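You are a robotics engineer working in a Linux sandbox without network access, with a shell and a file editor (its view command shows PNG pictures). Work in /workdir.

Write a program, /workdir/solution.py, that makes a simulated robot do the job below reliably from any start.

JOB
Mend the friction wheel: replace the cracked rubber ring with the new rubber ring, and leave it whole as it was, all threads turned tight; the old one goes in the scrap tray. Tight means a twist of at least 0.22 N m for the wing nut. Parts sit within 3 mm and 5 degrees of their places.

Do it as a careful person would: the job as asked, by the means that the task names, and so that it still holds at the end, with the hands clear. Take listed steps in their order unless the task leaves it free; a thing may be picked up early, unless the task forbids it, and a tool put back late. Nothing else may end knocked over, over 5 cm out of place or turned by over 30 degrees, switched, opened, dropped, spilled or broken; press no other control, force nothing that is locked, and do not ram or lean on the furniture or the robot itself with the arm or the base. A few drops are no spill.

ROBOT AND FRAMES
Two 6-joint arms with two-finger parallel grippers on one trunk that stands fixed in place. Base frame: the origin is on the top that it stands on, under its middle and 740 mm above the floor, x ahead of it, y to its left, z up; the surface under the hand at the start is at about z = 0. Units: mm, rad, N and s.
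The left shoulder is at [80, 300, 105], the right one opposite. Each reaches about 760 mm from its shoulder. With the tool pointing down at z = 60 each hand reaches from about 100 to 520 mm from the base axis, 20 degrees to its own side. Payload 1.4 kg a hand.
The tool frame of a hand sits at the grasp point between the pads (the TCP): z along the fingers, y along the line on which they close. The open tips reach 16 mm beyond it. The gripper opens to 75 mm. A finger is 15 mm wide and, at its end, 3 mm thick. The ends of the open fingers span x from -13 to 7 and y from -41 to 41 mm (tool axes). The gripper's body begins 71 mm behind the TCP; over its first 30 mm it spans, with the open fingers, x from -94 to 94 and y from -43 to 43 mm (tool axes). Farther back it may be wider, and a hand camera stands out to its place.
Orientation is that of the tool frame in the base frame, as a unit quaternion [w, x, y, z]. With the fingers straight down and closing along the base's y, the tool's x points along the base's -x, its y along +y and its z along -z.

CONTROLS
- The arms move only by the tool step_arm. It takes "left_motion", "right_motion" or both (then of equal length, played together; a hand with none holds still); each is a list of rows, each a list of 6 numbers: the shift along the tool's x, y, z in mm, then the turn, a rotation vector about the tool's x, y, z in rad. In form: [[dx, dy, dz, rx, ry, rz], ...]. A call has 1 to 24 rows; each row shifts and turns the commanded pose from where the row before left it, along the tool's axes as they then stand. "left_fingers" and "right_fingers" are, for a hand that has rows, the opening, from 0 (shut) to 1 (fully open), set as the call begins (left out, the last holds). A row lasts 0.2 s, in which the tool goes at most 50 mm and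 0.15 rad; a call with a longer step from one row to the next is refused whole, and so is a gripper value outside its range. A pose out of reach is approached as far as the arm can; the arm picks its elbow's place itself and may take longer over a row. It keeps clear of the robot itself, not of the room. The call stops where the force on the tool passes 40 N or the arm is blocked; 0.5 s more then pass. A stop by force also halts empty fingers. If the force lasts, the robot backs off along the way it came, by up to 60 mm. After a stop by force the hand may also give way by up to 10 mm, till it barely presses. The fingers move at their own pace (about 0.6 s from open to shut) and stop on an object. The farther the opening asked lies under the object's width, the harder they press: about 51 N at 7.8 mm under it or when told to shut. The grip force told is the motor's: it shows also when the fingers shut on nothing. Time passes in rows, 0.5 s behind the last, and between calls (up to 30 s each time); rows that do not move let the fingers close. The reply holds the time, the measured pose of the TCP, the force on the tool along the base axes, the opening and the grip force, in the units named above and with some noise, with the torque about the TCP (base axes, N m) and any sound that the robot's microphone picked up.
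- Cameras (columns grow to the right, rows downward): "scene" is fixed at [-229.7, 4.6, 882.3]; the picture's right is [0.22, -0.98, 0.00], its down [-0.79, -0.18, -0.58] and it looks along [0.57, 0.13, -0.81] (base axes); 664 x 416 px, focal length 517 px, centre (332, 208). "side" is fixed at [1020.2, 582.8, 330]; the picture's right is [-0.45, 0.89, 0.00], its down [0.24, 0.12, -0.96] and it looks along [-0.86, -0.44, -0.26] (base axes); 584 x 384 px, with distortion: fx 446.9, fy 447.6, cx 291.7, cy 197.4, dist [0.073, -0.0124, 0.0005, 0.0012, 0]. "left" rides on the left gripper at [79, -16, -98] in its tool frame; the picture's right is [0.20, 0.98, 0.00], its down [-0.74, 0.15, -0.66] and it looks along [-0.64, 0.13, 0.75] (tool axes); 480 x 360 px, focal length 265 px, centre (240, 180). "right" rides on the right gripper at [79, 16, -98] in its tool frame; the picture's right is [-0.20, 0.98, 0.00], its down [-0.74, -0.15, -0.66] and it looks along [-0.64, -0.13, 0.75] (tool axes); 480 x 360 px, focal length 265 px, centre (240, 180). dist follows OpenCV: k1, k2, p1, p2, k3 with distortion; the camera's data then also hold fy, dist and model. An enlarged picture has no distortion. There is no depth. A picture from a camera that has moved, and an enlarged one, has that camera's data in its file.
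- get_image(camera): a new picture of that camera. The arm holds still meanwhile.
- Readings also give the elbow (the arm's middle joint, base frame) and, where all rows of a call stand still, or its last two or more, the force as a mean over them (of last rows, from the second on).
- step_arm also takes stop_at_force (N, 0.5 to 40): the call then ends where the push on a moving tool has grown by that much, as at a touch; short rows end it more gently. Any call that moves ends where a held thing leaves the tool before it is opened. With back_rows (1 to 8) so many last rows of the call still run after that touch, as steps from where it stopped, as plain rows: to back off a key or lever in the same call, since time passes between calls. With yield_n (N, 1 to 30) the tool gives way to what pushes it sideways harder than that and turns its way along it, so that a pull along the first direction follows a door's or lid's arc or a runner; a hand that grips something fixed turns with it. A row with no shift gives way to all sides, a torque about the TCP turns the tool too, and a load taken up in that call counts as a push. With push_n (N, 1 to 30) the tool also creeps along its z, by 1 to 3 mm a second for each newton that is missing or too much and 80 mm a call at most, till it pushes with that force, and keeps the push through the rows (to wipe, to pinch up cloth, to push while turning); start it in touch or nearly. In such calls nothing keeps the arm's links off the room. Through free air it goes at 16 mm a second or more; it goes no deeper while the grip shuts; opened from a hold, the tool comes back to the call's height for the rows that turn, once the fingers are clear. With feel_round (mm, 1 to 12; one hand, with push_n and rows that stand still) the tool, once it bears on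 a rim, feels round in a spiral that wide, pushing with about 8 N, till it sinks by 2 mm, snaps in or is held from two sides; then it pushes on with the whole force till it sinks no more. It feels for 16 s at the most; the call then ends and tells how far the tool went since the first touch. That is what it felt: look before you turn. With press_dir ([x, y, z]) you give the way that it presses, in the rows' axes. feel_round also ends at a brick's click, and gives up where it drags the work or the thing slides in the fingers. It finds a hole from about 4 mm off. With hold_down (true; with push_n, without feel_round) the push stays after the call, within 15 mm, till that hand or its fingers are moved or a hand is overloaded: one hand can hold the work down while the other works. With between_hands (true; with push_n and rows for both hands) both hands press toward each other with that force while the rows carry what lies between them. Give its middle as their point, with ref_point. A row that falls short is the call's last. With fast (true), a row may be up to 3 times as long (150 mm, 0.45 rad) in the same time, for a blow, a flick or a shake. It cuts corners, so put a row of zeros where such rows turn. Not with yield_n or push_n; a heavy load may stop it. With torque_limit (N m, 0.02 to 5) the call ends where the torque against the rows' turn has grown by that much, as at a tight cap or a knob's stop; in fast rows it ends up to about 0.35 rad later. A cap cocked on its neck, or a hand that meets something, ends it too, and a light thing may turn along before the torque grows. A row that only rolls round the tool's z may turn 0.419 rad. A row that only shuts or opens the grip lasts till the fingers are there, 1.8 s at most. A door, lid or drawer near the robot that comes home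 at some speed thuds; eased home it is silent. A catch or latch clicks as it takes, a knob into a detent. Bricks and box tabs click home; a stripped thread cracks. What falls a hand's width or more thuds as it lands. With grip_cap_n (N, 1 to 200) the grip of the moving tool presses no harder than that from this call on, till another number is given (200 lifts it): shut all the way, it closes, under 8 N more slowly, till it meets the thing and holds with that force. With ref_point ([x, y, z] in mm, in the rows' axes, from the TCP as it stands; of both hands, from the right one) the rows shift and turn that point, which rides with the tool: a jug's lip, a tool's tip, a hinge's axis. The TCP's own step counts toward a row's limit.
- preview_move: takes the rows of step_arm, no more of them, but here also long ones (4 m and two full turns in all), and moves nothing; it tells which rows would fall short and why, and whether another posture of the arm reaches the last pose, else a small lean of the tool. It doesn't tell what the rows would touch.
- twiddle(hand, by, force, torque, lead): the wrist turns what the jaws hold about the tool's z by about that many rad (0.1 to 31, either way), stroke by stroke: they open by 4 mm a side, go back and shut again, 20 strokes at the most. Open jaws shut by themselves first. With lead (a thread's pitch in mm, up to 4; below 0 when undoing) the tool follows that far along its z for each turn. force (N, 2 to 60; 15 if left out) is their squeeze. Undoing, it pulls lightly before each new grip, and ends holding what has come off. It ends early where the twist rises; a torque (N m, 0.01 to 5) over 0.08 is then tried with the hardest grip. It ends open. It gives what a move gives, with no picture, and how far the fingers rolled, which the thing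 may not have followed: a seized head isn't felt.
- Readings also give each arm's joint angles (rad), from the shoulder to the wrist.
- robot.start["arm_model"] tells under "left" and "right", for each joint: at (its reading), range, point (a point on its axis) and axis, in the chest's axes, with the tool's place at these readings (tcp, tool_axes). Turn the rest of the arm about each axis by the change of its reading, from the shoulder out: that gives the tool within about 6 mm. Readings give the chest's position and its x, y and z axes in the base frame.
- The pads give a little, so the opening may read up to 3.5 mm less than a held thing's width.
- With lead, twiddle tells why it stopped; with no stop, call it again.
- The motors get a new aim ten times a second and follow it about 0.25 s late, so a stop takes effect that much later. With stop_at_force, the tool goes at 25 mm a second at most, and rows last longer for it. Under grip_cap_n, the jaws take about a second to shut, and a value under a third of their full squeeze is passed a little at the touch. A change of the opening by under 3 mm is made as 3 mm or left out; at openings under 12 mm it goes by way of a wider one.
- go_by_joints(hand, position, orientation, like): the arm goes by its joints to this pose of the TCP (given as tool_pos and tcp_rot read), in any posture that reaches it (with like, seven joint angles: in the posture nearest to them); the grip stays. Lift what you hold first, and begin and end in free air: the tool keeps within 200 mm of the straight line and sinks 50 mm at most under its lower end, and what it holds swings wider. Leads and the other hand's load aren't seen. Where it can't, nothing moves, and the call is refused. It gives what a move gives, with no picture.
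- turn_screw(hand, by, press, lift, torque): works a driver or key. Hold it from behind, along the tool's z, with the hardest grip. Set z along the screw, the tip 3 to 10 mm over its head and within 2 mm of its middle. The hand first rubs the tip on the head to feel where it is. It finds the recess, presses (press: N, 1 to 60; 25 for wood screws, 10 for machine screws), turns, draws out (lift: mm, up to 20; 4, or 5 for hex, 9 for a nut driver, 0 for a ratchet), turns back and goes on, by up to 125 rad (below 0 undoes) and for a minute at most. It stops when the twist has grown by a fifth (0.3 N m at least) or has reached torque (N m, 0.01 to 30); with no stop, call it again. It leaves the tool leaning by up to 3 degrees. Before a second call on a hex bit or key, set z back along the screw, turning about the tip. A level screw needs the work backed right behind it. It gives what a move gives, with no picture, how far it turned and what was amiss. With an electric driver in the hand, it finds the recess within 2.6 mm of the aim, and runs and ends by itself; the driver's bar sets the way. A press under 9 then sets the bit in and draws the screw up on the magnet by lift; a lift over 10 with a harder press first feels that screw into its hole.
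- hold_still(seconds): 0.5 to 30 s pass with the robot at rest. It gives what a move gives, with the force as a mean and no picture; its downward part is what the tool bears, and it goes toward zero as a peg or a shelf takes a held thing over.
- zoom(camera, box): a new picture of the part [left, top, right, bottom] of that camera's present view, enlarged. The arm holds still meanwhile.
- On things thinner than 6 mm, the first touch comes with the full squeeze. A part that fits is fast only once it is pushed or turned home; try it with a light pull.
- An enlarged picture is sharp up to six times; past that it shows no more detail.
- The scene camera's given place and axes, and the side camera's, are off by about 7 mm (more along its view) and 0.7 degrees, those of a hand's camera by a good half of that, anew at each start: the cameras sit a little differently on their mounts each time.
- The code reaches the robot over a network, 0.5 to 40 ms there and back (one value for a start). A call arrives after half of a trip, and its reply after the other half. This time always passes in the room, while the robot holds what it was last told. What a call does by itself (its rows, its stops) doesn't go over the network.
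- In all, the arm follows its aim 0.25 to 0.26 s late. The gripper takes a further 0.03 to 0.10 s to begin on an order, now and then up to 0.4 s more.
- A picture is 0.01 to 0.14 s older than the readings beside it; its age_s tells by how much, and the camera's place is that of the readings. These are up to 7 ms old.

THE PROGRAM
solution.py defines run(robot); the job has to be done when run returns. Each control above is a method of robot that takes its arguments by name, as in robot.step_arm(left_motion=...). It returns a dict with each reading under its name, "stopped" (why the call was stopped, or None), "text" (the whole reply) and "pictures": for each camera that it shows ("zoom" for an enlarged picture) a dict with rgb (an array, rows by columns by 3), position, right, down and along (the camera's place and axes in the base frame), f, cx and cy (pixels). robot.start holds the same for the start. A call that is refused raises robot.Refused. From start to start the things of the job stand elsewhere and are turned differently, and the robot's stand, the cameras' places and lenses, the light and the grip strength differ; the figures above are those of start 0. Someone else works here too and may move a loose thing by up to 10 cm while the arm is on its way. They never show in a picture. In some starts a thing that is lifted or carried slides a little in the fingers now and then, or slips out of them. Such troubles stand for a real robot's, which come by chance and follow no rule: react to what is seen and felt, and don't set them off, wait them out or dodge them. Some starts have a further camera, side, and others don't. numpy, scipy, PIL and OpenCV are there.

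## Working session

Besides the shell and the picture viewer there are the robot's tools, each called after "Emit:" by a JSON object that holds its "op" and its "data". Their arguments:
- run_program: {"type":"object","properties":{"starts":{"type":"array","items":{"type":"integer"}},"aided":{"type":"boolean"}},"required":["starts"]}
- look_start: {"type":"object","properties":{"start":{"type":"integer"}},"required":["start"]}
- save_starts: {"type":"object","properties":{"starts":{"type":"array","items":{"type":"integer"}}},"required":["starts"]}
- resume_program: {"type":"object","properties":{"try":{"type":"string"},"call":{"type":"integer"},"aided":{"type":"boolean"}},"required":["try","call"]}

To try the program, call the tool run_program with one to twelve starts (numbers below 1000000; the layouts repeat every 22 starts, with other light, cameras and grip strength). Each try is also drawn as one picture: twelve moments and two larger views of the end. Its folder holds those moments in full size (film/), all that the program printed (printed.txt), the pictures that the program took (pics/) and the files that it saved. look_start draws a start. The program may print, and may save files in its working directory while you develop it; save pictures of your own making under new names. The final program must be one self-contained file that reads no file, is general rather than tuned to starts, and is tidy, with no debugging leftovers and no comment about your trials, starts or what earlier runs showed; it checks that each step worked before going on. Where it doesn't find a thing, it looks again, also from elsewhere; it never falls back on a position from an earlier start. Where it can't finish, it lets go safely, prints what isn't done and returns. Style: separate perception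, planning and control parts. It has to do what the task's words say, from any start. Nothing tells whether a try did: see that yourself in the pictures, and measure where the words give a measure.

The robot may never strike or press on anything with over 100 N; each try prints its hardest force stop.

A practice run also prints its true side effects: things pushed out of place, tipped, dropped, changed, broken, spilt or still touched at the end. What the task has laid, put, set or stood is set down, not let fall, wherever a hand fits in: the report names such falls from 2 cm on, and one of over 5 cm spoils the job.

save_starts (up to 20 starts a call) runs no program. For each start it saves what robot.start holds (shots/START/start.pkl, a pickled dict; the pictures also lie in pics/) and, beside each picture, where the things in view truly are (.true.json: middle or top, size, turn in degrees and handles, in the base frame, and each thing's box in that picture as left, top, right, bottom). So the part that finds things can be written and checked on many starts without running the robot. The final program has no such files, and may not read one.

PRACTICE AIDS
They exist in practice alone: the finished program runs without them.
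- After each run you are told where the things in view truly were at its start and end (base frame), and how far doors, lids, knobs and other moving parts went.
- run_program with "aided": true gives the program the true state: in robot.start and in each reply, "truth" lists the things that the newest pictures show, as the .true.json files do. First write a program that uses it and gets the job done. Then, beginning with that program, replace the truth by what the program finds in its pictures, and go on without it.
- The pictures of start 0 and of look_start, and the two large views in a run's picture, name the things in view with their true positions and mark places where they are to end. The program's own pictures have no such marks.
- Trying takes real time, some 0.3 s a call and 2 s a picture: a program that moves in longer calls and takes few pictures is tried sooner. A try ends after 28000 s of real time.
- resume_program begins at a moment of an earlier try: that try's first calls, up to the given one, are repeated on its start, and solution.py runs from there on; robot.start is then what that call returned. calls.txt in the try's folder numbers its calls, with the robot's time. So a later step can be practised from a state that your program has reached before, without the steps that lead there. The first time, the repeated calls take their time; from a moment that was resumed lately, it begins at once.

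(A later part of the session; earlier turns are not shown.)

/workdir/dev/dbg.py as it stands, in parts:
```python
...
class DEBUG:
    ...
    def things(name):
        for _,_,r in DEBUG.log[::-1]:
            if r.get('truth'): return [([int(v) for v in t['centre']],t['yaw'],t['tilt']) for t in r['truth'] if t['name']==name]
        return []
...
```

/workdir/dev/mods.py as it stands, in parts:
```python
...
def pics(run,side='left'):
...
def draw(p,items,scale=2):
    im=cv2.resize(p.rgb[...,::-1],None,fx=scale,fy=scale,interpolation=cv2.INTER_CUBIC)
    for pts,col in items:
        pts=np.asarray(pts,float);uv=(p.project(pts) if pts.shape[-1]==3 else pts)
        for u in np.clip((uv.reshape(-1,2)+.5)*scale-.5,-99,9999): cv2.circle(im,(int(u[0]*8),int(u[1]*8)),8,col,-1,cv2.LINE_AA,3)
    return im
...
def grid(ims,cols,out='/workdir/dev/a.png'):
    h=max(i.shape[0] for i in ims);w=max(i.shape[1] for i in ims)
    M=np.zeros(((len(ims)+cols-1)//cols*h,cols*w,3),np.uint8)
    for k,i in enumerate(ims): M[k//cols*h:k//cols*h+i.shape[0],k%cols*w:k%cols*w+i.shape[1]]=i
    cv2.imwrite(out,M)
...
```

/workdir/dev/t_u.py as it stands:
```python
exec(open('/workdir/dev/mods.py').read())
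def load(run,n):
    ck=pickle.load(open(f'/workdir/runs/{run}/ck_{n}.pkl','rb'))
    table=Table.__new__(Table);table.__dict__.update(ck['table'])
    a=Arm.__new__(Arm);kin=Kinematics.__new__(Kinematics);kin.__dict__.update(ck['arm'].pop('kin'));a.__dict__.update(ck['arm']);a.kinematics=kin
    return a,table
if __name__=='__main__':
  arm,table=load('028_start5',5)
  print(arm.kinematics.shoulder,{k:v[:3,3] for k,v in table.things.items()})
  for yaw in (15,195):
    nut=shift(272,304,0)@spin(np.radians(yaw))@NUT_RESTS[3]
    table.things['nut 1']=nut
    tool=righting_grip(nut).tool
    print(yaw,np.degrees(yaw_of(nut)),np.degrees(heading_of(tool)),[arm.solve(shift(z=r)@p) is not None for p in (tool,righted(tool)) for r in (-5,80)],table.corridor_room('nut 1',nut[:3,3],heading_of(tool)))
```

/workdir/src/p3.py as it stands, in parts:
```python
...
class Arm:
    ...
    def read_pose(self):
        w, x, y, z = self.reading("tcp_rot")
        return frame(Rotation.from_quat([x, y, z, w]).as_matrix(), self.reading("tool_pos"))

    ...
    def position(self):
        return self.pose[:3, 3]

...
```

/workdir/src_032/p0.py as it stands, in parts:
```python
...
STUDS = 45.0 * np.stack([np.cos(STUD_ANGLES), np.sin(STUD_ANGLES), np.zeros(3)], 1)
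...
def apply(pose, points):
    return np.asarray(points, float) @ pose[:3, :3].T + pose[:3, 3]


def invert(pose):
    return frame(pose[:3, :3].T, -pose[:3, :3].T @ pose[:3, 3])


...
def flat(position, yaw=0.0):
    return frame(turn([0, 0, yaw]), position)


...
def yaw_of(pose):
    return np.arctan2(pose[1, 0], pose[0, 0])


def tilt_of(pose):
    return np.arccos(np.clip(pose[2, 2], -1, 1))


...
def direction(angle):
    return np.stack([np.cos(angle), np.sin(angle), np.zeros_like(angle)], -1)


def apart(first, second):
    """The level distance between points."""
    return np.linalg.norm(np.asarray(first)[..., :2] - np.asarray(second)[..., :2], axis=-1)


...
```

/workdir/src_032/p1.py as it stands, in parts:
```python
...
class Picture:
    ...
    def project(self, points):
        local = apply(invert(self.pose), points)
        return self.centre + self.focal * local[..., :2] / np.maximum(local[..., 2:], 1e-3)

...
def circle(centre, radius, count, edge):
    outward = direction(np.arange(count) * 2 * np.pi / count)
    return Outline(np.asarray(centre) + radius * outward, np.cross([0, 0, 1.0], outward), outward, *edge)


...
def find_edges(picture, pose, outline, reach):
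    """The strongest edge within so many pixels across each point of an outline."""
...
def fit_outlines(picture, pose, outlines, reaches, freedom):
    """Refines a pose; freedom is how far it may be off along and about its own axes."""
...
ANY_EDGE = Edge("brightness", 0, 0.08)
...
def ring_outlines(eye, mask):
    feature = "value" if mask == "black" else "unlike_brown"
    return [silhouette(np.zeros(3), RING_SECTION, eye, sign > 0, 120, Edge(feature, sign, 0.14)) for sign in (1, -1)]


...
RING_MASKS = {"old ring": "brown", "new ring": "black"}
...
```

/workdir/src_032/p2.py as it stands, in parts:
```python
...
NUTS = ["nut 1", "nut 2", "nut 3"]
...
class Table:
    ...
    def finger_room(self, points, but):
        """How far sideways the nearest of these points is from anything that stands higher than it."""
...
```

```bash
cd /workdir && cat > dev/t_x.py <<'E'
exec(open('/workdir/dev/t_u.py').read().split("if __name__")[0])
L=pickle.load(open('runs/032_start78/log.pkl','rb'))
for i in range(394,414):
    c,a,r=L[i]
    print(i,c,np.array(r.get('left_tool_pos')),np.array(r.get('left_contact_force')),np.array(r.get('left_wrist_torque')),r.get('left_opening'),np.array(r.get('left_joint angles')),r['stopped'])
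import glob
print(sorted(glob.glob('runs/032_start78/ck_*')))
for n in (5,):
    arm,table=load('032_start78',n)
    for k,v in table.things.items(): print(k,v[:3,3],np.degrees(yaw_of(v)))
E
python dev/t_x.py; sed -n 190,200p runs/032_start78/out.txt | cut -c1-220; cat runs/032_start78/printed.txt | tail -3; ls runs/032_start78
```

```text
394 step_arm [318.9 208.6  16. ] [-2.4  0.3  5. ] [-0.09  0.01 -0.02] 47.9 [ 0.65 -0.06  0.    2.42  0.66  1.83 -1.92] None
395 step_arm [318.6 208.   16. ] [-2.5  1.5  6.1] [-0.16 -0.01 -0.07] 47.9 [ 0.65 -0.06  0.    2.42  0.66  1.84 -1.92] None
396 step_arm [318.7 208.5  16.1] [-2.9  0.3  4.6] [-0.1   0.   -0.07] 47.9 [ 0.65 -0.06  0.    2.42  0.66  1.84 -1.92] None
397 step_arm [319.6 208.4  16.2] [-2.2  0.   3.7] [0.02 0.05 0.05] 34.8 [ 0.65 -0.06  0.    2.42  0.65  1.84 -1.92] None
398 step_arm [303.7 203.   17.1] [ 0.8 -0.3 -0.5] [ 0.01  0.   -0.01] 34.8 [ 0.71 -0.09  0.    2.44  0.68  1.85 -1.86] None
399 step_arm [302.8 204.4  98.4] [-0.2 -0.1 -1.1] [ 0.01  0.   -0.02] 34.8 [ 0.71 -0.21  0.    2.2   1.06  1.85 -1.86] None
400 step_arm [276.  195.9  37. ] [ 0.1 -1.   0. ] [ 0.05 -0.02  0.  ] 34.8 [0.43 0.39 0.   1.81 1.25 1.56 0.06] None
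401 step_arm [276.1 196.   37.1] [ 0.1 -0.1  0.5] [0.02 0.   0.  ] 34.8 [0.43 0.39 0.   1.81 1.25 1.56 0.06] None
402 step_arm [275.4 196.4  34.3] [ 2.1 -1.2  1.2] [ 0.08 -0.15 -0.15] 34.8 [0.43 0.39 0.   1.82 1.24 1.56 0.06] None
403 step_arm [275.4 195.9  32.8] [ 0.6 -2.4  2.4] [ 0.07 -0.2  -0.14] 34.8 [0.43 0.39 0.   1.82 1.23 1.56 0.06] None
404 step_arm [275.5 196.   32.1] [ 0.2 -1.1  6.6] [ 0.08 -0.45 -0.14] 34.8 [0.43 0.39 0.   1.83 1.23 1.56 0.05] None
405 step_arm [275.8 196.   31.7] [ 0.6 -3.2  8.9] [ 0.13 -0.63 -0.2 ] 34.8 [0.43 0.4  0.   1.83 1.22 1.56 0.05] None
406 step_arm [273.7 198.2  96.1] [-0.8  1.2 -1.5] [-0.01 -0.02  0.01] 34.8 [0.43 0.33 0.   1.66 1.47 1.56 0.05] None
407 step_arm [276.2 197.4  36.9] [0.6 0.1 2. ] [ 0.01 -0.22 -0.06] 34.8 [0.43 0.39 0.   1.81 1.25 1.56 0.05] None
408 step_arm [275.8 196.6  36.4] [ 1.5 -1.2  3.2] [ 0.03 -0.28 -0.07] 34.8 [0.43 0.39 0.   1.81 1.24 1.56 0.06] None
409 step_arm [276.1 195.8  35.3] [ 1.3 -0.8  3.7] [ 0.02 -0.31 -0.11] 34.8 [0.43 0.39 0.   1.81 1.24 1.56 0.06] None
410 step_arm [275.9 195.   32.1] [ 1.1 -1.6  6.7] [ 0.07 -0.45 -0.14] 34.8 [0.43 0.39 0.   1.83 1.22 1.55 0.05] None
411 step_arm [276.3 195.5  31.9] [ 2.2 -2.8  8.5] [ 0.13 -0.6  -0.23] 34.8 [0.43 0.39 0.   1.83 1.22 1.56 0.05] None
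412 step_arm [276.3 195.7  31.4] [ 2.2 -4.  10. ] [ 0.13 -0.71 -0.19] 34.8 [0.43 0.39 0.   1.83 1.22 1.56 0.05] None
413 step_arm [272.5 199.4  95.4] [ 0.9 -1.2 -0.3] [0.   0.   0.01] 34.8 [0.42 0.32 0.   1.67 1.47 1.56 0.05] None
['runs/032_start78/ck_10.pkl', 'runs/032_start78/ck_11.pkl', 'runs/032_start78/ck_12.pkl', 'runs/032_start78/ck_13.pkl', 'runs/032_start78/ck_14.pkl', 'runs/032_start78/ck_15.pkl', 'runs/032_start78/ck_16.pkl', 'runs/032_start78/ck_17.pkl', 'runs/032_start78/ck_18.pkl', 'runs/032_start78/ck_6.pkl', 'runs/032_start78/ck_7.pkl', 'runs/032_start78/ck_8.pkl', 'runs/032_start78/ck_9.pkl']
[358 651s]   ~stroke 48.7  o 13.9 F [-2.3  1.2 -0.3] T 0.35 p [ 1.  -0.4  0.1] h 64 None
[359 652s]   ~stroke 48.7  o 13.9 F [-0.7 -0.3 -0.8] T 0.35 p [ 1.4 -0.6  0.2] h 61 None
[360 654s]   ~stroke 48.7  o 13.9 F [1.  0.6 1.5] T 0.4 p [ 1.6 -0.4  0.3] h 58 None
[361 655s]   ~stroke 48.7  o 13.9 F [-2.1 -0.6 -0.5] T 0.65 p [ 1.2 -0.9  0.4] h 56 None
[361 655s] tight at 48.7  o 13.9 F [-2.1 -0.6 -0.5] T 0.65 p [391.4 277.2  67.8] h 56 None
[362 656s] ===== screw nut 2 back on (ck 6)
[365 662s] locate nut 2 None None
[368 667s] locate nut 2 None None
[372 671s] search nut 2 0.42 0.76 [317.4 206.6   0. ] yaw 120 tilt 0.0 []
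[395 698s] stray 0.73 [4.9 2.1] lean -0.30 room 3 gap -0.2  o 47.9 F [-2.5  1.5  6.1] T -0.07 p [320.5 207.2  16.6] h -130 None
[399 704s] stray up  o 34.8 F [-0.2 -0.1 -1.1] T -0.02 p [305.2 203.6  98.2] h -129 None
Stopped, as the nut 2 didn't come to rest on the table. Not done: screw nut 2 back on; screw nut 3 back on; check that nut 1 is tight; check that nut 2 is tight; check that nut 3 is tight; check the mended wheel.
calls.txt
ck_10.pkl
ck_11.pkl
ck_12.pkl
ck_13.pkl
ck_14.pkl
ck_15.pkl
ck_16.pkl
ck_17.pkl
ck_18.pkl
ck_6.pkl
ck_7.pkl
ck_8.pkl
ck_9.pkl
film
film.png
log.pkl
notes.pkl
out.txt
pics
printed.txt
solution.pyTraceback (most recent call last):
  File "/workdir/dev/t_x.py", line 9, in <module>
    arm,table=load('032_start78',n)
              ~~~~^^^^^^^^^^^^^^^^^
  File "<string>", line 3, in load
FileNotFoundError: [Errno 2] No such file or directory: '/workdir/runs/032_start78/ck_5.pkl'
```

View /workdir/runs/032_start78/film.png

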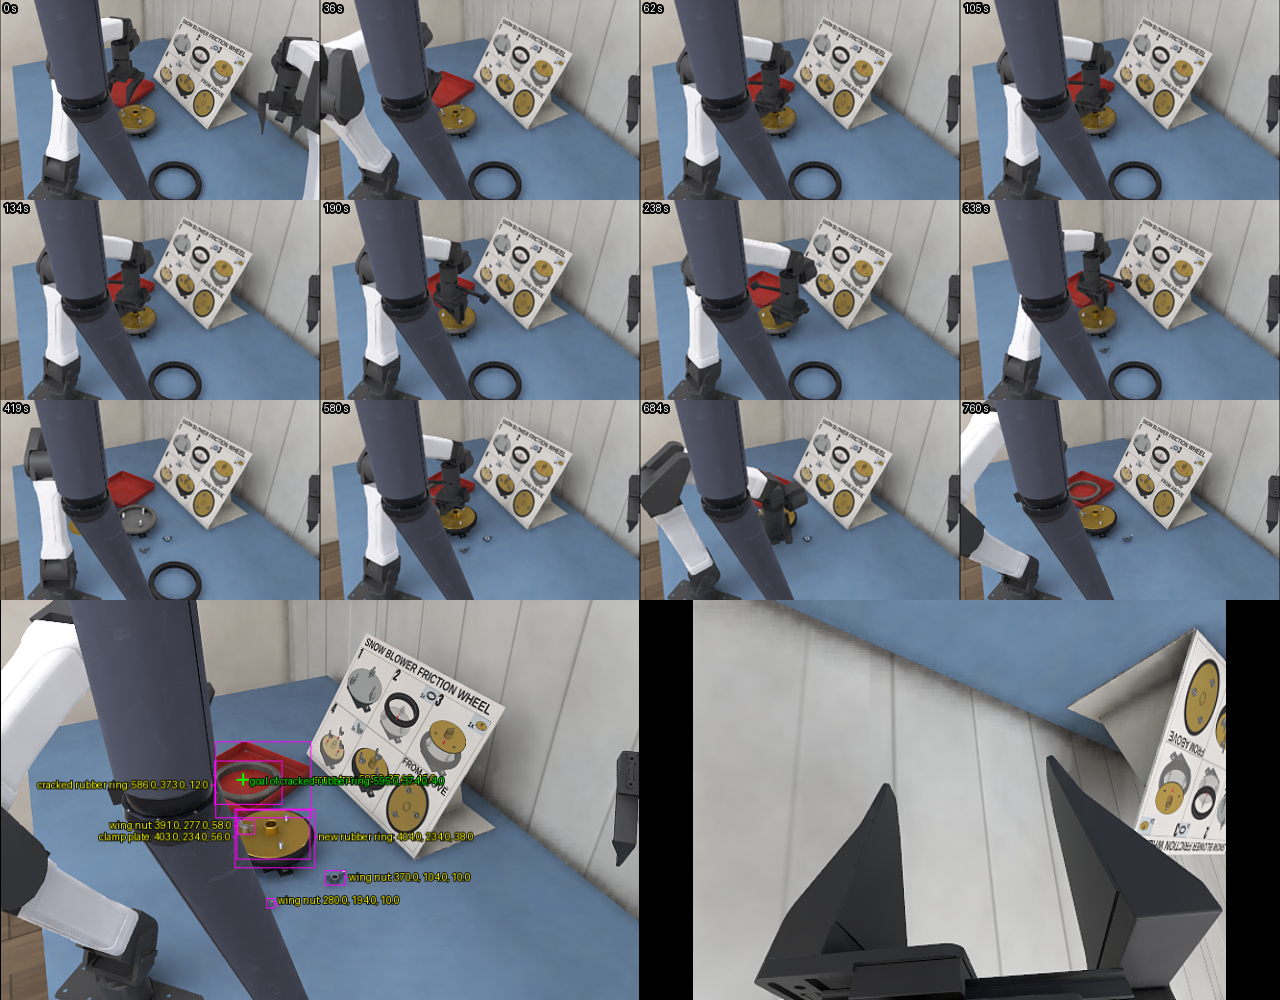

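```bash
cd /workdir && cp solution.py /tmp/sol_dev.py && cat > solution.py <<'E'
import numpy as np
def run(robot):
    s = robot.start
    print({k: v for k, v in s.items() if k.startswith("left_")})
    robot.get_image(camera="left")
    robot.get_image(camera="right")
    r = robot.get_image(camera="scene")["pictures"]["scene"]
    def box(r, half):
        d = np.array([330, 200, 50.0]) - r["position"]
        z = d @ r["along"]
        u, v = r["cx"] + r["f"] * (d @ r["right"]) / z, r["cy"] + r["f"] * (d @ r["down"]) / z
        return [int(u - half * 1.5), int(v - half), int(u + half * 1.5), int(v + half)]
    robot.zoom(camera="scene", box=box(r, 60))
    try:
        r = robot.get_image(camera="side")["pictures"]["side"]
        robot.zoom(camera="side", box=box(r, 60))
    except Exception as e:
        print(e)
E
```

```text
(no output)
```

Emit:
{"op": "resume_program", "data": {"try": "032_start78", "call": 406}}

```text
start 78: the program ran to its end; ended at 715 s after 6 calls; force stops 0; side effects: fw nut0 is still touched; picture: runs/033_start78/film.png
truly, at the start (base frame, mm): new rubber ring middle [205.0, 28.0, 8.0], turned -14.0 degrees; clamp plate middle [403.0, 233.0, 56.0], turned -135.0 degrees; wing nut middle [371.0, 202.0, 59.0], turned -135.0 degrees; wing nut middle [447.0, 222.0, 59.0], turned -135.0 degrees; wing nut middle [391.0, 277.0, 59.0], turned -135.0 degrees; cracked rubber ring middle [403.0, 233.0, 38.0], turned -135.0 degrees; scrap top [595.0, 374.0, 4.0], turned -107.0 degrees; scrap tray middle [595.0, 374.0, 15.0], turned -107.0 degrees; leaflet middle [679.0, 77.0, 133.0], turned -132.0 degrees
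truly, at the end (base frame, mm): new rubber ring middle [404.0, 234.0, 38.0], turned 11.0 degrees; clamp plate middle [403.0, 234.0, 56.0], turned -135.0 degrees; wing nut middle [276.0, 199.0, 88.0], turned -112.0 degrees; wing nut middle [370.0, 104.0, 10.0], turned 125.0 degrees; wing nut middle [391.0, 277.0, 58.0], turned -106.0 degrees; cracked rubber ring middle [586.0, 373.0, 12.0], turned -66.0 degrees; scrap top [595.0, 374.0, 4.0], turned -107.0 degrees; scrap tray middle [595.0, 374.0, 15.0], turned -107.0 degrees; leaflet middle [679.0, 77.0, 133.0], turned -132.0 degrees
{'left_tool_pos': [273.6, 198.3, 95.9], 'left_tcp_rot': [-0.155, 0.182, 0.97, 0.032], 'left_contact_force': [-2.0, 1.2, -0.9], 'left_wrist_torque': [-0.06, -0.02, 0.01], 'left_opening': 34.8, 'left_finger_force': 58.9, 'left_joint angles': [0.426, 0.328, 0.0, 1.66, 1.471, 1.559, 0.052], 'left_elbow': [155.8, 257.1, 355.0]}
```

```bash
cd /workdir && python - <<'E'
import pickle
L=pickle.load(open('runs/032_start78/log.pkl','rb'))
calls=[(c,a) for c,a,r in L[407:413]]
s=open('solution.py').read()
s=s.replace('    s = robot.start\n','    for c, a in %r:\n        s = getattr(robot, c)(**a)\n'%calls)
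open('solution.py','w').write(s)
E
```

```text
(no output)
```

Emit:
{"op": "resume_program", "data": {"try": "032_start78", "call": 406}}

```text
start 78: the program ran to its end; ended at 721 s after 12 calls; force stops 0; side effects: fw nut0 is still touched; fw plate is still touched; picture: runs/034_start78/film.png
truly, at the start (base frame, mm): new rubber ring middle [205.0, 28.0, 8.0], turned -14.0 degrees; clamp plate middle [403.0, 233.0, 56.0], turned -135.0 degrees; wing nut middle [371.0, 202.0, 59.0], turned -135.0 degrees; wing nut middle [447.0, 222.0, 59.0], turned -135.0 degrees; wing nut middle [391.0, 277.0, 59.0], turned -135.0 degrees; cracked rubber ring middle [403.0, 233.0, 38.0], turned -135.0 degrees; scrap top [595.0, 374.0, 4.0], turned -107.0 degrees; scrap tray middle [595.0, 374.0, 15.0], turned -107.0 degrees; leaflet middle [679.0, 77.0, 133.0], turned -132.0 degrees
truly, at the end (base frame, mm): new rubber ring middle [404.0, 234.0, 38.0], turned 11.0 degrees; clamp plate middle [403.0, 234.0, 56.0], turned -135.0 degrees; wing nut middle [278.0, 196.0, 25.0], turned -112.0 degrees; wing nut middle [370.0, 104.0, 10.0], turned 125.0 degrees; wing nut middle [391.0, 277.0, 58.0], turned -106.0 degrees; cracked rubber ring middle [586.0, 373.0, 12.0], turned -66.0 degrees; scrap top [595.0, 374.0, 4.0], turned -107.0 degrees; scrap tray middle [595.0, 374.0, 15.0], turned -107.0 degrees; leaflet middle [679.0, 77.0, 133.0], turned -132.0 degrees
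{'left_tool_pos': [276.2, 195.4, 31.4], 'left_tcp_rot': [-0.144, 0.184, 0.972, 0.028], 'left_contact_force': [1.8, -4.0, 11.1], 'left_wrist_torque': [0.13, -0.75, -0.21], 'left_opening': 34.8, 'left_finger_force': 58.6, 'left_joint angles': [0.429, 0.391, 0.0, 1.829, 1.215, 1.557, 0.054], 'left_elbow': [170.1, 250.2, 349.0]}
```

```bash
cd /workdir && ls runs/034_start78/pics | tail -14 && python - <<'E'
import cv2,glob,numpy as np
fs=sorted(glob.glob('runs/034_start78/pics/*.png'))[-6:]
ims=[cv2.imread(f) for f in fs]
print(fs,[i.shape for i in ims])
h=max(i.shape[0] for i in ims);w=max(i.shape[1] for i in ims)
M=np.zeros((2*h,3*w,3),np.uint8)
for k,i in enumerate(ims): M[k//3*h:k//3*h+i.shape[0],k%3*w:k%3*w+i.shape[1]]=i
cv2.imwrite('dev/a.png',M)
E
```

```text
464_left.json
464_left.png
465_right.json
465_right.png
466_scene.json
466_scene.png
467_zoom.json
467_zoom.png
468_side.json
468_side.png
469_zoom.json
469_zoom.png
['runs/034_start78/pics/464_left.png', 'runs/034_start78/pics/465_right.png', 'runs/034_start78/pics/466_scene.png', 'runs/034_start78/pics/467_zoom.png', 'runs/034_start78/pics/468_side.png', 'runs/034_start78/pics/469_zoom.png'] [(360, 480, 3), (360, 480, 3), (416, 664, 3), (416, 664, 3), (384, 584, 3), (385, 584, 3)]
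```

View /workdir/dev/a.png

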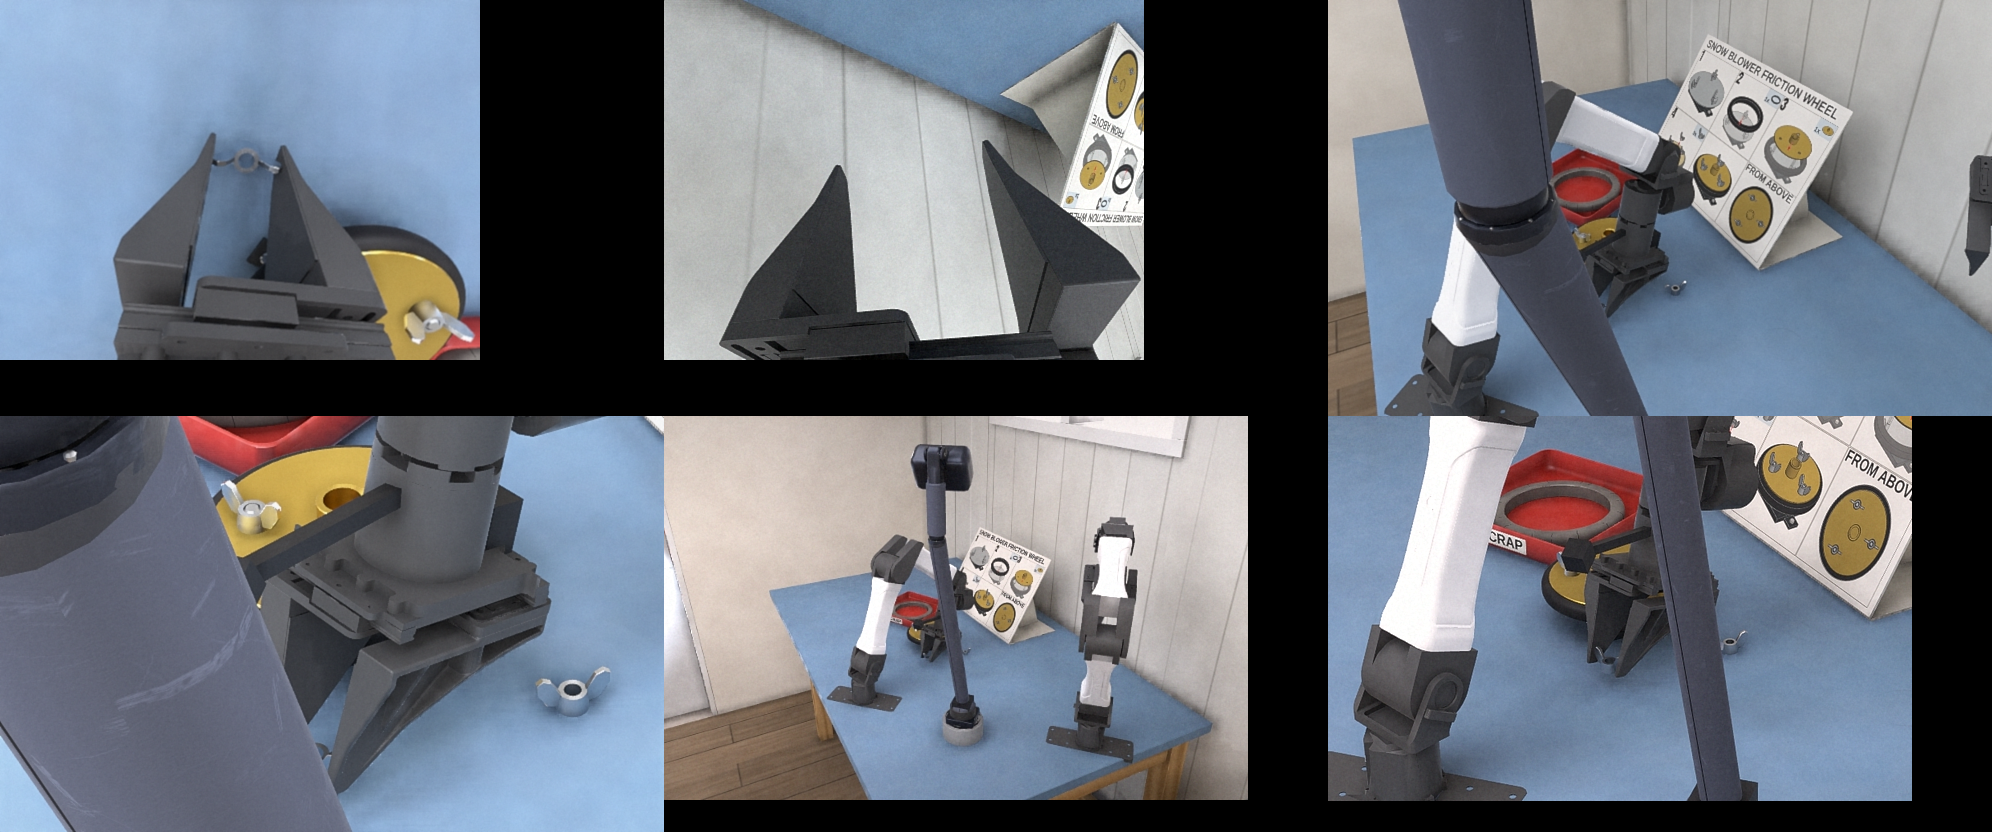

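```bash
cd /workdir && cp /tmp/sol_dev.py solution.py && cat > dev/t_x.py <<'E'
exec(open('/workdir/dev/t_u.py').read().split("if __name__")[0])
L=pickle.load(open('runs/032_start78/log.pkl','rb'))
arm,table=load('032_start78',6)
class K: pass
arm.link=K()
for k,v in table.things.items(): print(k,v[:3,3],np.degrees(yaw_of(v)))
for i in (402,403,405,412,424,429):
    arm.link.readings=L[i][2]
    T=arm.pose
    print(i,T[:3,3],np.degrees(np.pi-tilt_of(T)),L[i][2]['left_contact_force'])
    rim=apply(invert(T)@table.things['wheel'],circle((0,0,48.5),68,360,ANY_EDGE).points)
    for y in (18,25,32,40):
        m=rim[(rim[:,0]>-110)]
        print('   ',m[np.abs(m[:,1]-y).argmin()],end='')
    print('  stud',[apply(invert(T)@table.things['wheel'],s+[0,0,58.5]) for s in STUDS])
E
python dev/t_x.py; cat dev/dbg.py | head -80
```

```text
wheel [403.17 234.2    0.  ] 104.35919007147834
old ring [585.74 370.63   8.34] 0.010214426487104739
plate [402.59 234.82  47.34] -15.366429525785977
nut 1 [390.26 278.02  55.58] 0.0
nut 2 [294.14 160.69   1.39] 126.0
nut 3 [369.38 106.17   2.85] 123.00000000000001
tray [588.79 368.5    3.7 ] 72.14325144725991
new ring [402.78 233.19  30.52] 0.00039400560200072185
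402 [276.5  199.29  35.73] 17.689256394762385 [2.1, -1.2, 1.2]
    [-99.73  18.05 -45.09]    [-61.38  25.16 -32.81]    [-50.98  32.26 -29.44]    [-42.8   40.42 -26.78]  stud [array([-61.19, 120.26, -42.61]), array([-73.28,  43.39, -46.98]), array([-130.69,   92.95,  -64.95])]
403 [276.5  198.8   34.22] 17.55024121047673 [0.6, -2.4, 2.4]
    [-94.68  18.01 -44.82]    [-61.81  25.05 -34.39]    [-51.28  31.96 -31.02]    [-42.97  39.97 -28.35]  stud [array([-60.62, 120.67, -44.  ]), array([-72.73,  43.79, -48.23]), array([-130.18,   93.34,  -66.14])]
405 [276.9  198.89  33.12] 17.300660805569574 [0.6, -3.2, 8.9]
    [-85.15  17.99 -42.56]    [-61.27  24.9  -35.1 ]    [-50.72  31.79 -31.78]    [-42.37  39.79 -29.15]  stud [array([-59.93, 120.52, -44.78]), array([-72.22,  43.66, -48.91]), array([-129.63,   93.31,  -66.6 ])]
412 [277.37 198.58  32.78] 16.985673115217146 [2.2, -4.0, 10.0]
    [-82.52  17.95 -41.65]    [-59.86  25.24 -34.74]    [-49.42  32.35 -31.55]    [-41.96  39.65 -29.28]  stud [array([-59.74, 120.26, -45.23]), array([-71.92,  43.37, -48.89]), array([-129.52,   92.83,  -66.52])]
424 [277.56 199.28  36.37] 17.21331654596148 [0.8, -1.7, 6.8]
    [-105.01   17.92  -45.25]    [-60.    24.82 -31.31]    [-49.71  32.17 -28.14]    [-42.42  39.63 -25.89]  stud [array([-61.18, 119.27, -42.26]), array([-73.07,  42.32, -45.85]), array([-130.78,   91.55,  -63.79])]
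429 [277.27 199.78  37.31] 17.465772874710787 [0.8, -2.4, 8.2]
    [-107.85   17.94  -45.49]    [-59.74  25.01 -30.29]    [-50.49  31.8  -27.32]    [-42.51  40.18 -24.74]  stud [array([-62.36, 118.95, -40.75]), array([-73.82,  41.98, -45.05]), array([-131.71,   91.06,  -62.81])]
import pickle as _pk, time as _tm, traceback as _tb
np.set_printoptions(precision=1,suppress=True,linewidth=200)
class DEBUG:
    log=[];notes=[];fit=None;out=None;link=None;plan=None;CK=None;stop=None;only=None
    NAMES={'plate':'clamp plate','wheel':'clamp plate','old ring':'cracked rubber ring','new ring':'new rubber ring','tray':'scrap tray'}
    @staticmethod
    def p(*a):
        if DEBUG.out is None: DEBUG.out=open('out.txt','w')
        t=DEBUG.link.readings['t'] if DEBUG.link else 0
        print(f'[{len(DEBUG.log)-1} {t:.0f}s]',*a,file=DEBUG.out,flush=True)
    @staticmethod
    def things(name):
        for _,_,r in DEBUG.log[::-1]:
            if r.get('truth'): return [([int(v) for v in t['centre']],t['yaw'],t['tilt']) for t in r['truth'] if t['name']==name]
        return []
    @staticmethod
    def truth(name): return DEBUG.things(DEBUG.NAMES[name])
    @staticmethod
    def nut(arm):
        n=DEBUG.things('wing nut')
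        return min(n,key=lambda t:np.linalg.norm(np.array(t[0])-arm.position)) if n else None
    @staticmethod
    def desc(T): return None if T is None else f'{T[:3,3]} yaw %.0f tilt %.1f'%tuple(np.degrees([yaw_of(T),tilt_of(T)]))
    @staticmethod
    def state(arm,tag,ref=np.zeros(3),name='nut',quiet=False):
        DEBUG.p(('  ~' if quiet else '')+tag,'STOP' if arm.link.readings['stopped'] else '','o',arm.opening,'F',arm.force,'T',arm.twist,'p',arm.position-ref,'h %.0f'%np.degrees(wrap(heading_of(arm.pose)-arm.azimuth(arm.position))),DEBUG.nut(arm) if name.startswith('nut') else DEBUG.truth(name))
    @staticmethod
    def extra():
        return [l for l in DEBUG.link.readings['text'].split('\n') if not (l.split(':')[0].startswith(('left_','right_','chest')) or l.startswith(('t:','head pan')) or 'joints allow' in l)]
    @staticmethod
    def save():
        _pk.dump(DEBUG.log,open('log.pkl','wb'));_pk.dump(DEBUG.notes,open('notes.pkl','wb'))
    @staticmethod
    def dump(job):
        arm=lambda a:{k:v for k,v in a.__dict__.items() if k not in('link','kinematics')}|{'kin':dict(a.kinematics.__dict__)}
        return dict(arm=arm(job.arm),helper=arm(job.helper),table=dict(job.table.__dict__),rest={k:v for k,v in job.__dict__.items() if k not in('arm','helper','table','link','first_scene','threaded')},threaded={k:(w.stud,w.height) for k,w in job.threaded.items()})
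    @staticmethod
    def begin(job,steps):
        DEBUG.link=job.link
        if DEBUG.CK: steps=[s for s in job.steps()][-DEBUG.CK['left']:]
        return steps
    @staticmethod
    def step(job,steps):
        DEBUG.p('=====',steps[0][0],'(ck %d)'%len(steps))
        _pk.dump(DEBUG.dump(job)|{'left':len(steps)},open('ck_%d.pkl'%len(steps),'wb'))
        if DEBUG.stop and steps[0][0].startswith(DEBUG.stop): raise SystemExit
```

```bash
cd /workdir && cat > dev/t_y.py <<'E'
exec(open('/workdir/dev/t_u.py').read().split("if __name__")[0])
import re
def fp_new(opening):
    return np.array([(x, side * (opening / 2 + y), z) for side in (-1, 1)
       for x, y, z in [(6, 2, 16), (6, 7, -8), (8, 10, -22), (10, 11, -27)]+[(-13-h, 2+0.13*h, 16-h) for h in range(0,81,8)]])
class K: pass
for run in sorted(glob.glob('runs/03[012]_start*')):
    run=run[5:]
    L=pickle.load(open(f'runs/{run}/log.pkl','rb'))
    marks=[(int(m[1]),m[2],int(m[3])) for m in re.finditer(r'\[(-?\d+) \d+s\] ===== (.*) \(ck (\d+)\)',open(f'runs/{run}/out.txt').read())]+[(len(L)-1,'',0)]
    out=[]
    for (i0,name,n),(i1,_,_) in zip(marks,marks[1:]):
        if n>14 or n<5: continue
        arm,table=load(run,n);arm.link=K()
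        table.things.pop("plate's place",None)
        but=next((k for k in NUTS if k in name),None) or ('plate' if 'plate' in name else 'old ring' if 'cracked' in name else 'new ring')
        table.things.pop(but,None)
        best=(99,)
        for i in range(i0+1,i1+1):
            r=L[i][2]
            if 'left_tool_pos' not in r: continue
            arm.link.readings=r
            if arm.read_pose[2,3]>70: continue
            T=arm.pose
            if but in NUTS+['plate'] and apart(T[:3,3],table.position('wheel'))<80: continue
            ro,rn=(table.finger_room(apply(T,f(arm.opening)),but) for f in (finger_points,fp_new))
            if rn<best[0]: best=(rn,ro,i,arm.force,arm.opening)
        if best[0]<2: out.append('%s: new %.0f old %.0f @%d F%s o%.0f'%(name[:14],*best))
    print(run,out)
E
python dev/t_y.py 2>&1 | cut -c1-330
```

```text
030_start52 ['take off nut 2: new 1 old 18 @126 F[2.3 1.  6.5] o30']
030_start53 []
030_start54 []
030_start55 []
030_start56 []
030_start57 []
030_start58 []
030_start59 []
030_start60 []
030_start61 []
030_start62 []
030_start63 ['take off nut 1: new 2 old 22 @78 F[1.3 0.7 6.4] o30']
031_start109 ['take off nut 2: new 0 old 20 @131 F[0.1 2.1 7.8] o30']
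031_start64 ['screw nut 1 ba: new -0 old 20 @362 F[-1.3  2.6 -0.9] o30']
031_start65 ['take off nut 2: new 1 old 21 @132 F[-0.3  1.2  8.1] o30', 'screw nut 2 ba: new -0 old 20 @407 F[ 0.  -0.1  0.2] o30']
031_start66 []
031_start67 []
031_start68 []
031_start69 []
031_start70 []
031_start71 []
031_start72 []
031_start73 []
031_start87 ['screw nut 2 ba: new -2 old 19 @372 F[-1.6 -0.9 -1.4] o30']
032_start74 []
032_start75 []
032_start76 []
032_start77 []
032_start78 ['take off nut 1: new 0 old 20 @77 F[ 0.9 -0.9  6.8] o30', 'screw nut 2 ba: new -4 old 20 @438 F[-1.  -3.  10.4] o44']
032_start79 []
032_start80 ['screw nut 1 ba: new 1 old 22 @367 F[ 0.4 -1.6  0.1] o30']
032_start81 ['take off nut 1: new 1 old 22 @76 F[-0.3  0.3  0.5] o30']
032_start82 []
032_start83 []
032_start84 []
032_start85 []
```

```bash
cd /workdir && cat > dev/t_z.py <<'E'
exec(open('/workdir/dev/mods.py').read())
import re
def ringfit(picture,pose,mask,slack=4.0):
    for reaches in ([3 * slack, 1.5 * slack], [4, 2]):
        outlines = ring_outlines(apply(invert(pose), picture.eye), mask)
        fit = fit_outlines(picture, pose, outlines, reaches, [slack] * 3 + [slack / 100] * 2 + [0])
        pose = fit.pose
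    return fit,outlines
rng=np.random.default_rng(0)
good=[];bad=[]
for run in sorted(glob.glob('runs/03[012]_start*')):
    run=run[5:];txt=open(f'runs/{run}/out.txt').read()
    P={p.index:p for p in pics(run)}
    step=None;last=None
    for l in txt.split('\n'):
        m=re.match(r'\[(\d+) \d+s\] locate (old ring|new ring) \S+ \[(.*?)\] yaw',l)
        if m: last=(m[2],np.array(m[3].split(),float))
        m=re.match(r'\[(\d+) \d+s\] plan (old ring|new ring)',l)
        if m: step=last
        m=re.match(r'\[(\d+) \d+s\] close',l)
        if m and step:
            p=P[int(m[1])];mask=RING_MASKS[step[0]]
            f,o=ringfit(p,flat(step[1]),mask);good.append((f.support.sum()/f.seen.sum(),run,step[0],f.support,f.seen,int(m[1])))
            for k in range(12):
                g,_=ringfit(p,flat(step[1]+rng.uniform(8,100)*direction(rng.uniform(0,7))),mask)
                d=np.linalg.norm(g.pose[:3,3]-f.pose[:3,3])
                if d>5: bad.append((g.support.sum()/max(1,g.seen.sum()),run,step[0],g.support,g.seen,d))
            step=None
good.sort(key=lambda g:g[0]);bad.sort(key=lambda g:-g[0])
print(len(good),len(bad))
for g in good[:22]: print(g)
print()
for g in bad[:10]: print(g)
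E
python dev/t_z.py
```

```text
87 936
(np.float64(0.0), '031_start71', 'new ring', array([0, 0]), array([63, 91]), 249)
(np.float64(0.01948051948051948), '030_start54', 'new ring', array([2, 1]), array([66, 88]), 244)
(np.float64(0.02), '030_start62', 'new ring', array([1, 2]), array([59, 91]), 253)
(np.float64(0.3076923076923077), '032_start82', 'old ring', array([39, 13]), array([80, 89]), 227)
(np.float64(0.44505494505494503), '032_start83', 'old ring', array([32, 49]), array([ 73, 109]), 250)
(np.float64(0.4603174603174603), '032_start83', 'old ring', array([35, 52]), array([ 77, 112]), 243)
(np.float64(0.4731182795698925), '032_start83', 'old ring', array([35, 53]), array([ 74, 112]), 222)
(np.float64(0.48), '030_start61', 'old ring', array([52, 44]), array([ 88, 112]), 254)
(np.float64(0.48128342245989303), '032_start83', 'old ring', array([37, 53]), array([ 75, 112]), 236)
(np.float64(0.4864864864864865), '032_start83', 'old ring', array([35, 55]), array([ 73, 112]), 229)
(np.float64(0.4972972972972973), '032_start83', 'old ring', array([36, 56]), array([ 74, 111]), 215)
(np.float64(0.5024630541871922), '030_start61', 'old ring', array([57, 45]), array([ 92, 111]), 261)
(np.float64(0.5824742268041238), '031_start72', 'old ring', array([65, 48]), array([ 84, 110]), 247)
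(np.float64(0.5875706214689266), '030_start53', 'old ring', array([51, 53]), array([80, 97]), 216)
(np.float64(0.6), '031_start71', 'old ring', array([56, 61]), array([ 85, 110]), 215)
(np.float64(0.6243654822335025), '032_start81', 'old ring', array([56, 67]), array([ 86, 111]), 217)
(np.float64(0.625), '032_start75', 'old ring', array([48, 57]), array([77, 91]), 219)
(np.float64(0.6390532544378699), '031_start70', 'old ring', array([57, 51]), array([73, 96]), 215)
(np.float64(0.6612021857923497), '031_start69', 'old ring', array([59, 62]), array([ 72, 111]), 281)
(np.float64(0.671875), '030_start59', 'old ring', array([62, 67]), array([ 82, 110]), 220)
(np.float64(0.7647058823529411), '030_start55', 'old ring', array([51, 66]), array([62, 91]), 217)
(np.float64(0.7814569536423841), '032_start77', 'old ring', array([54, 64]), array([63, 88]), 217)

(np.float64(0.8543689320388349), '030_start62', 'new ring', array([36, 52]), array([48, 55]), np.float64(52.69460830853307))
(np.float64(0.554140127388535), '032_start85', 'new ring', array([40, 47]), array([63, 94]), np.float64(5.971600494109639))
(np.float64(0.4720496894409938), '032_start83', 'old ring', array([48, 28]), array([69, 92]), np.float64(9.891590894770895))
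(np.float64(0.45038167938931295), '031_start73', 'old ring', array([35, 24]), array([57, 74]), np.float64(15.458961439762929))
(np.float64(0.4462809917355372), '032_start85', 'old ring', array([30, 24]), array([52, 69]), np.float64(15.69591728819438))
(np.float64(0.44594594594594594), '032_start81', 'old ring', array([37, 29]), array([63, 85]), np.float64(17.995215141616754))
(np.float64(0.4274193548387097), '032_start85', 'old ring', array([30, 23]), array([54, 70]), np.float64(15.393677551084853))
(np.float64(0.4117647058823529), '032_start85', 'old ring', array([31, 18]), array([52, 67]), np.float64(15.801349170335618))
(np.float64(0.4112903225806452), '032_start74', 'old ring', array([24, 27]), array([57, 67]), np.float64(15.005935434336129))
(np.float64(0.4105960264900662), '031_start69', 'old ring', array([36, 26]), array([63, 88]), np.float64(16.08037188740498))
```

```bash
cd /workdir && cat > dev/t_z2.py <<'E'
exec(open('/workdir/dev/t_z.py').read().split('rng=')[0])
ims=[]
for run,i in (('032_start83',215),('030_start61',254),('031_start72',247),('032_start82',227)):
    txt=open(f'runs/{run}/out.txt').read()
    pos=[np.array(m[2].split(),float) for m in re.finditer(r'\[(\d+) \d+s\] locate old ring \S+ \[(.*?)\] yaw',txt) if int(m[1])<i][-1]
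    p={p.index:p for p in pics(run)}[i]
    f,os_=ringfit(p,flat(pos),'brown')
    items=[]
    for o in os_:
        vis,found,edges,n=find_edges(p,f.pose,o,2)
        at=p.project(apply(f.pose,o.points));res=((at-edges)*n).sum(1)
        items+=[(at[vis&~found],(0,0,255)),(at[found&(abs(res)>=1)],(0,255,255)),(at[found&(abs(res)<1)],(0,255,0))]
        print(run,pos,f.pose[:3,3],vis.sum(),found.sum(),(found&(abs(res)<1)).sum())
    ims.append(draw(p,items))
grid(ims,2)
E
python dev/t_z2.py
```

```text
032_start83 [403.1 168.6  31.9] [405.83 168.4   31.97] 74 41 36
032_start83 [403.1 168.6  31.9] [405.83 168.4   31.97] 112 58 55
030_start61 [402.9 168.6  32. ] [405.32 168.85  31.88] 88 56 51
030_start61 [402.9 168.6  32. ] [405.32 168.85  31.88] 112 49 44
031_start72 [437.  197.   30.3] [440.3  196.67  31.29] 84 66 65
031_start72 [437.  197.   30.3] [440.3  196.67  31.29] 110 53 48
032_start82 [424.  246.1  24.6] [422.13 246.05  21.29] 80 48 39
032_start82 [424.  246.1  24.6] [422.13 246.05  21.29] 90 22 15
```

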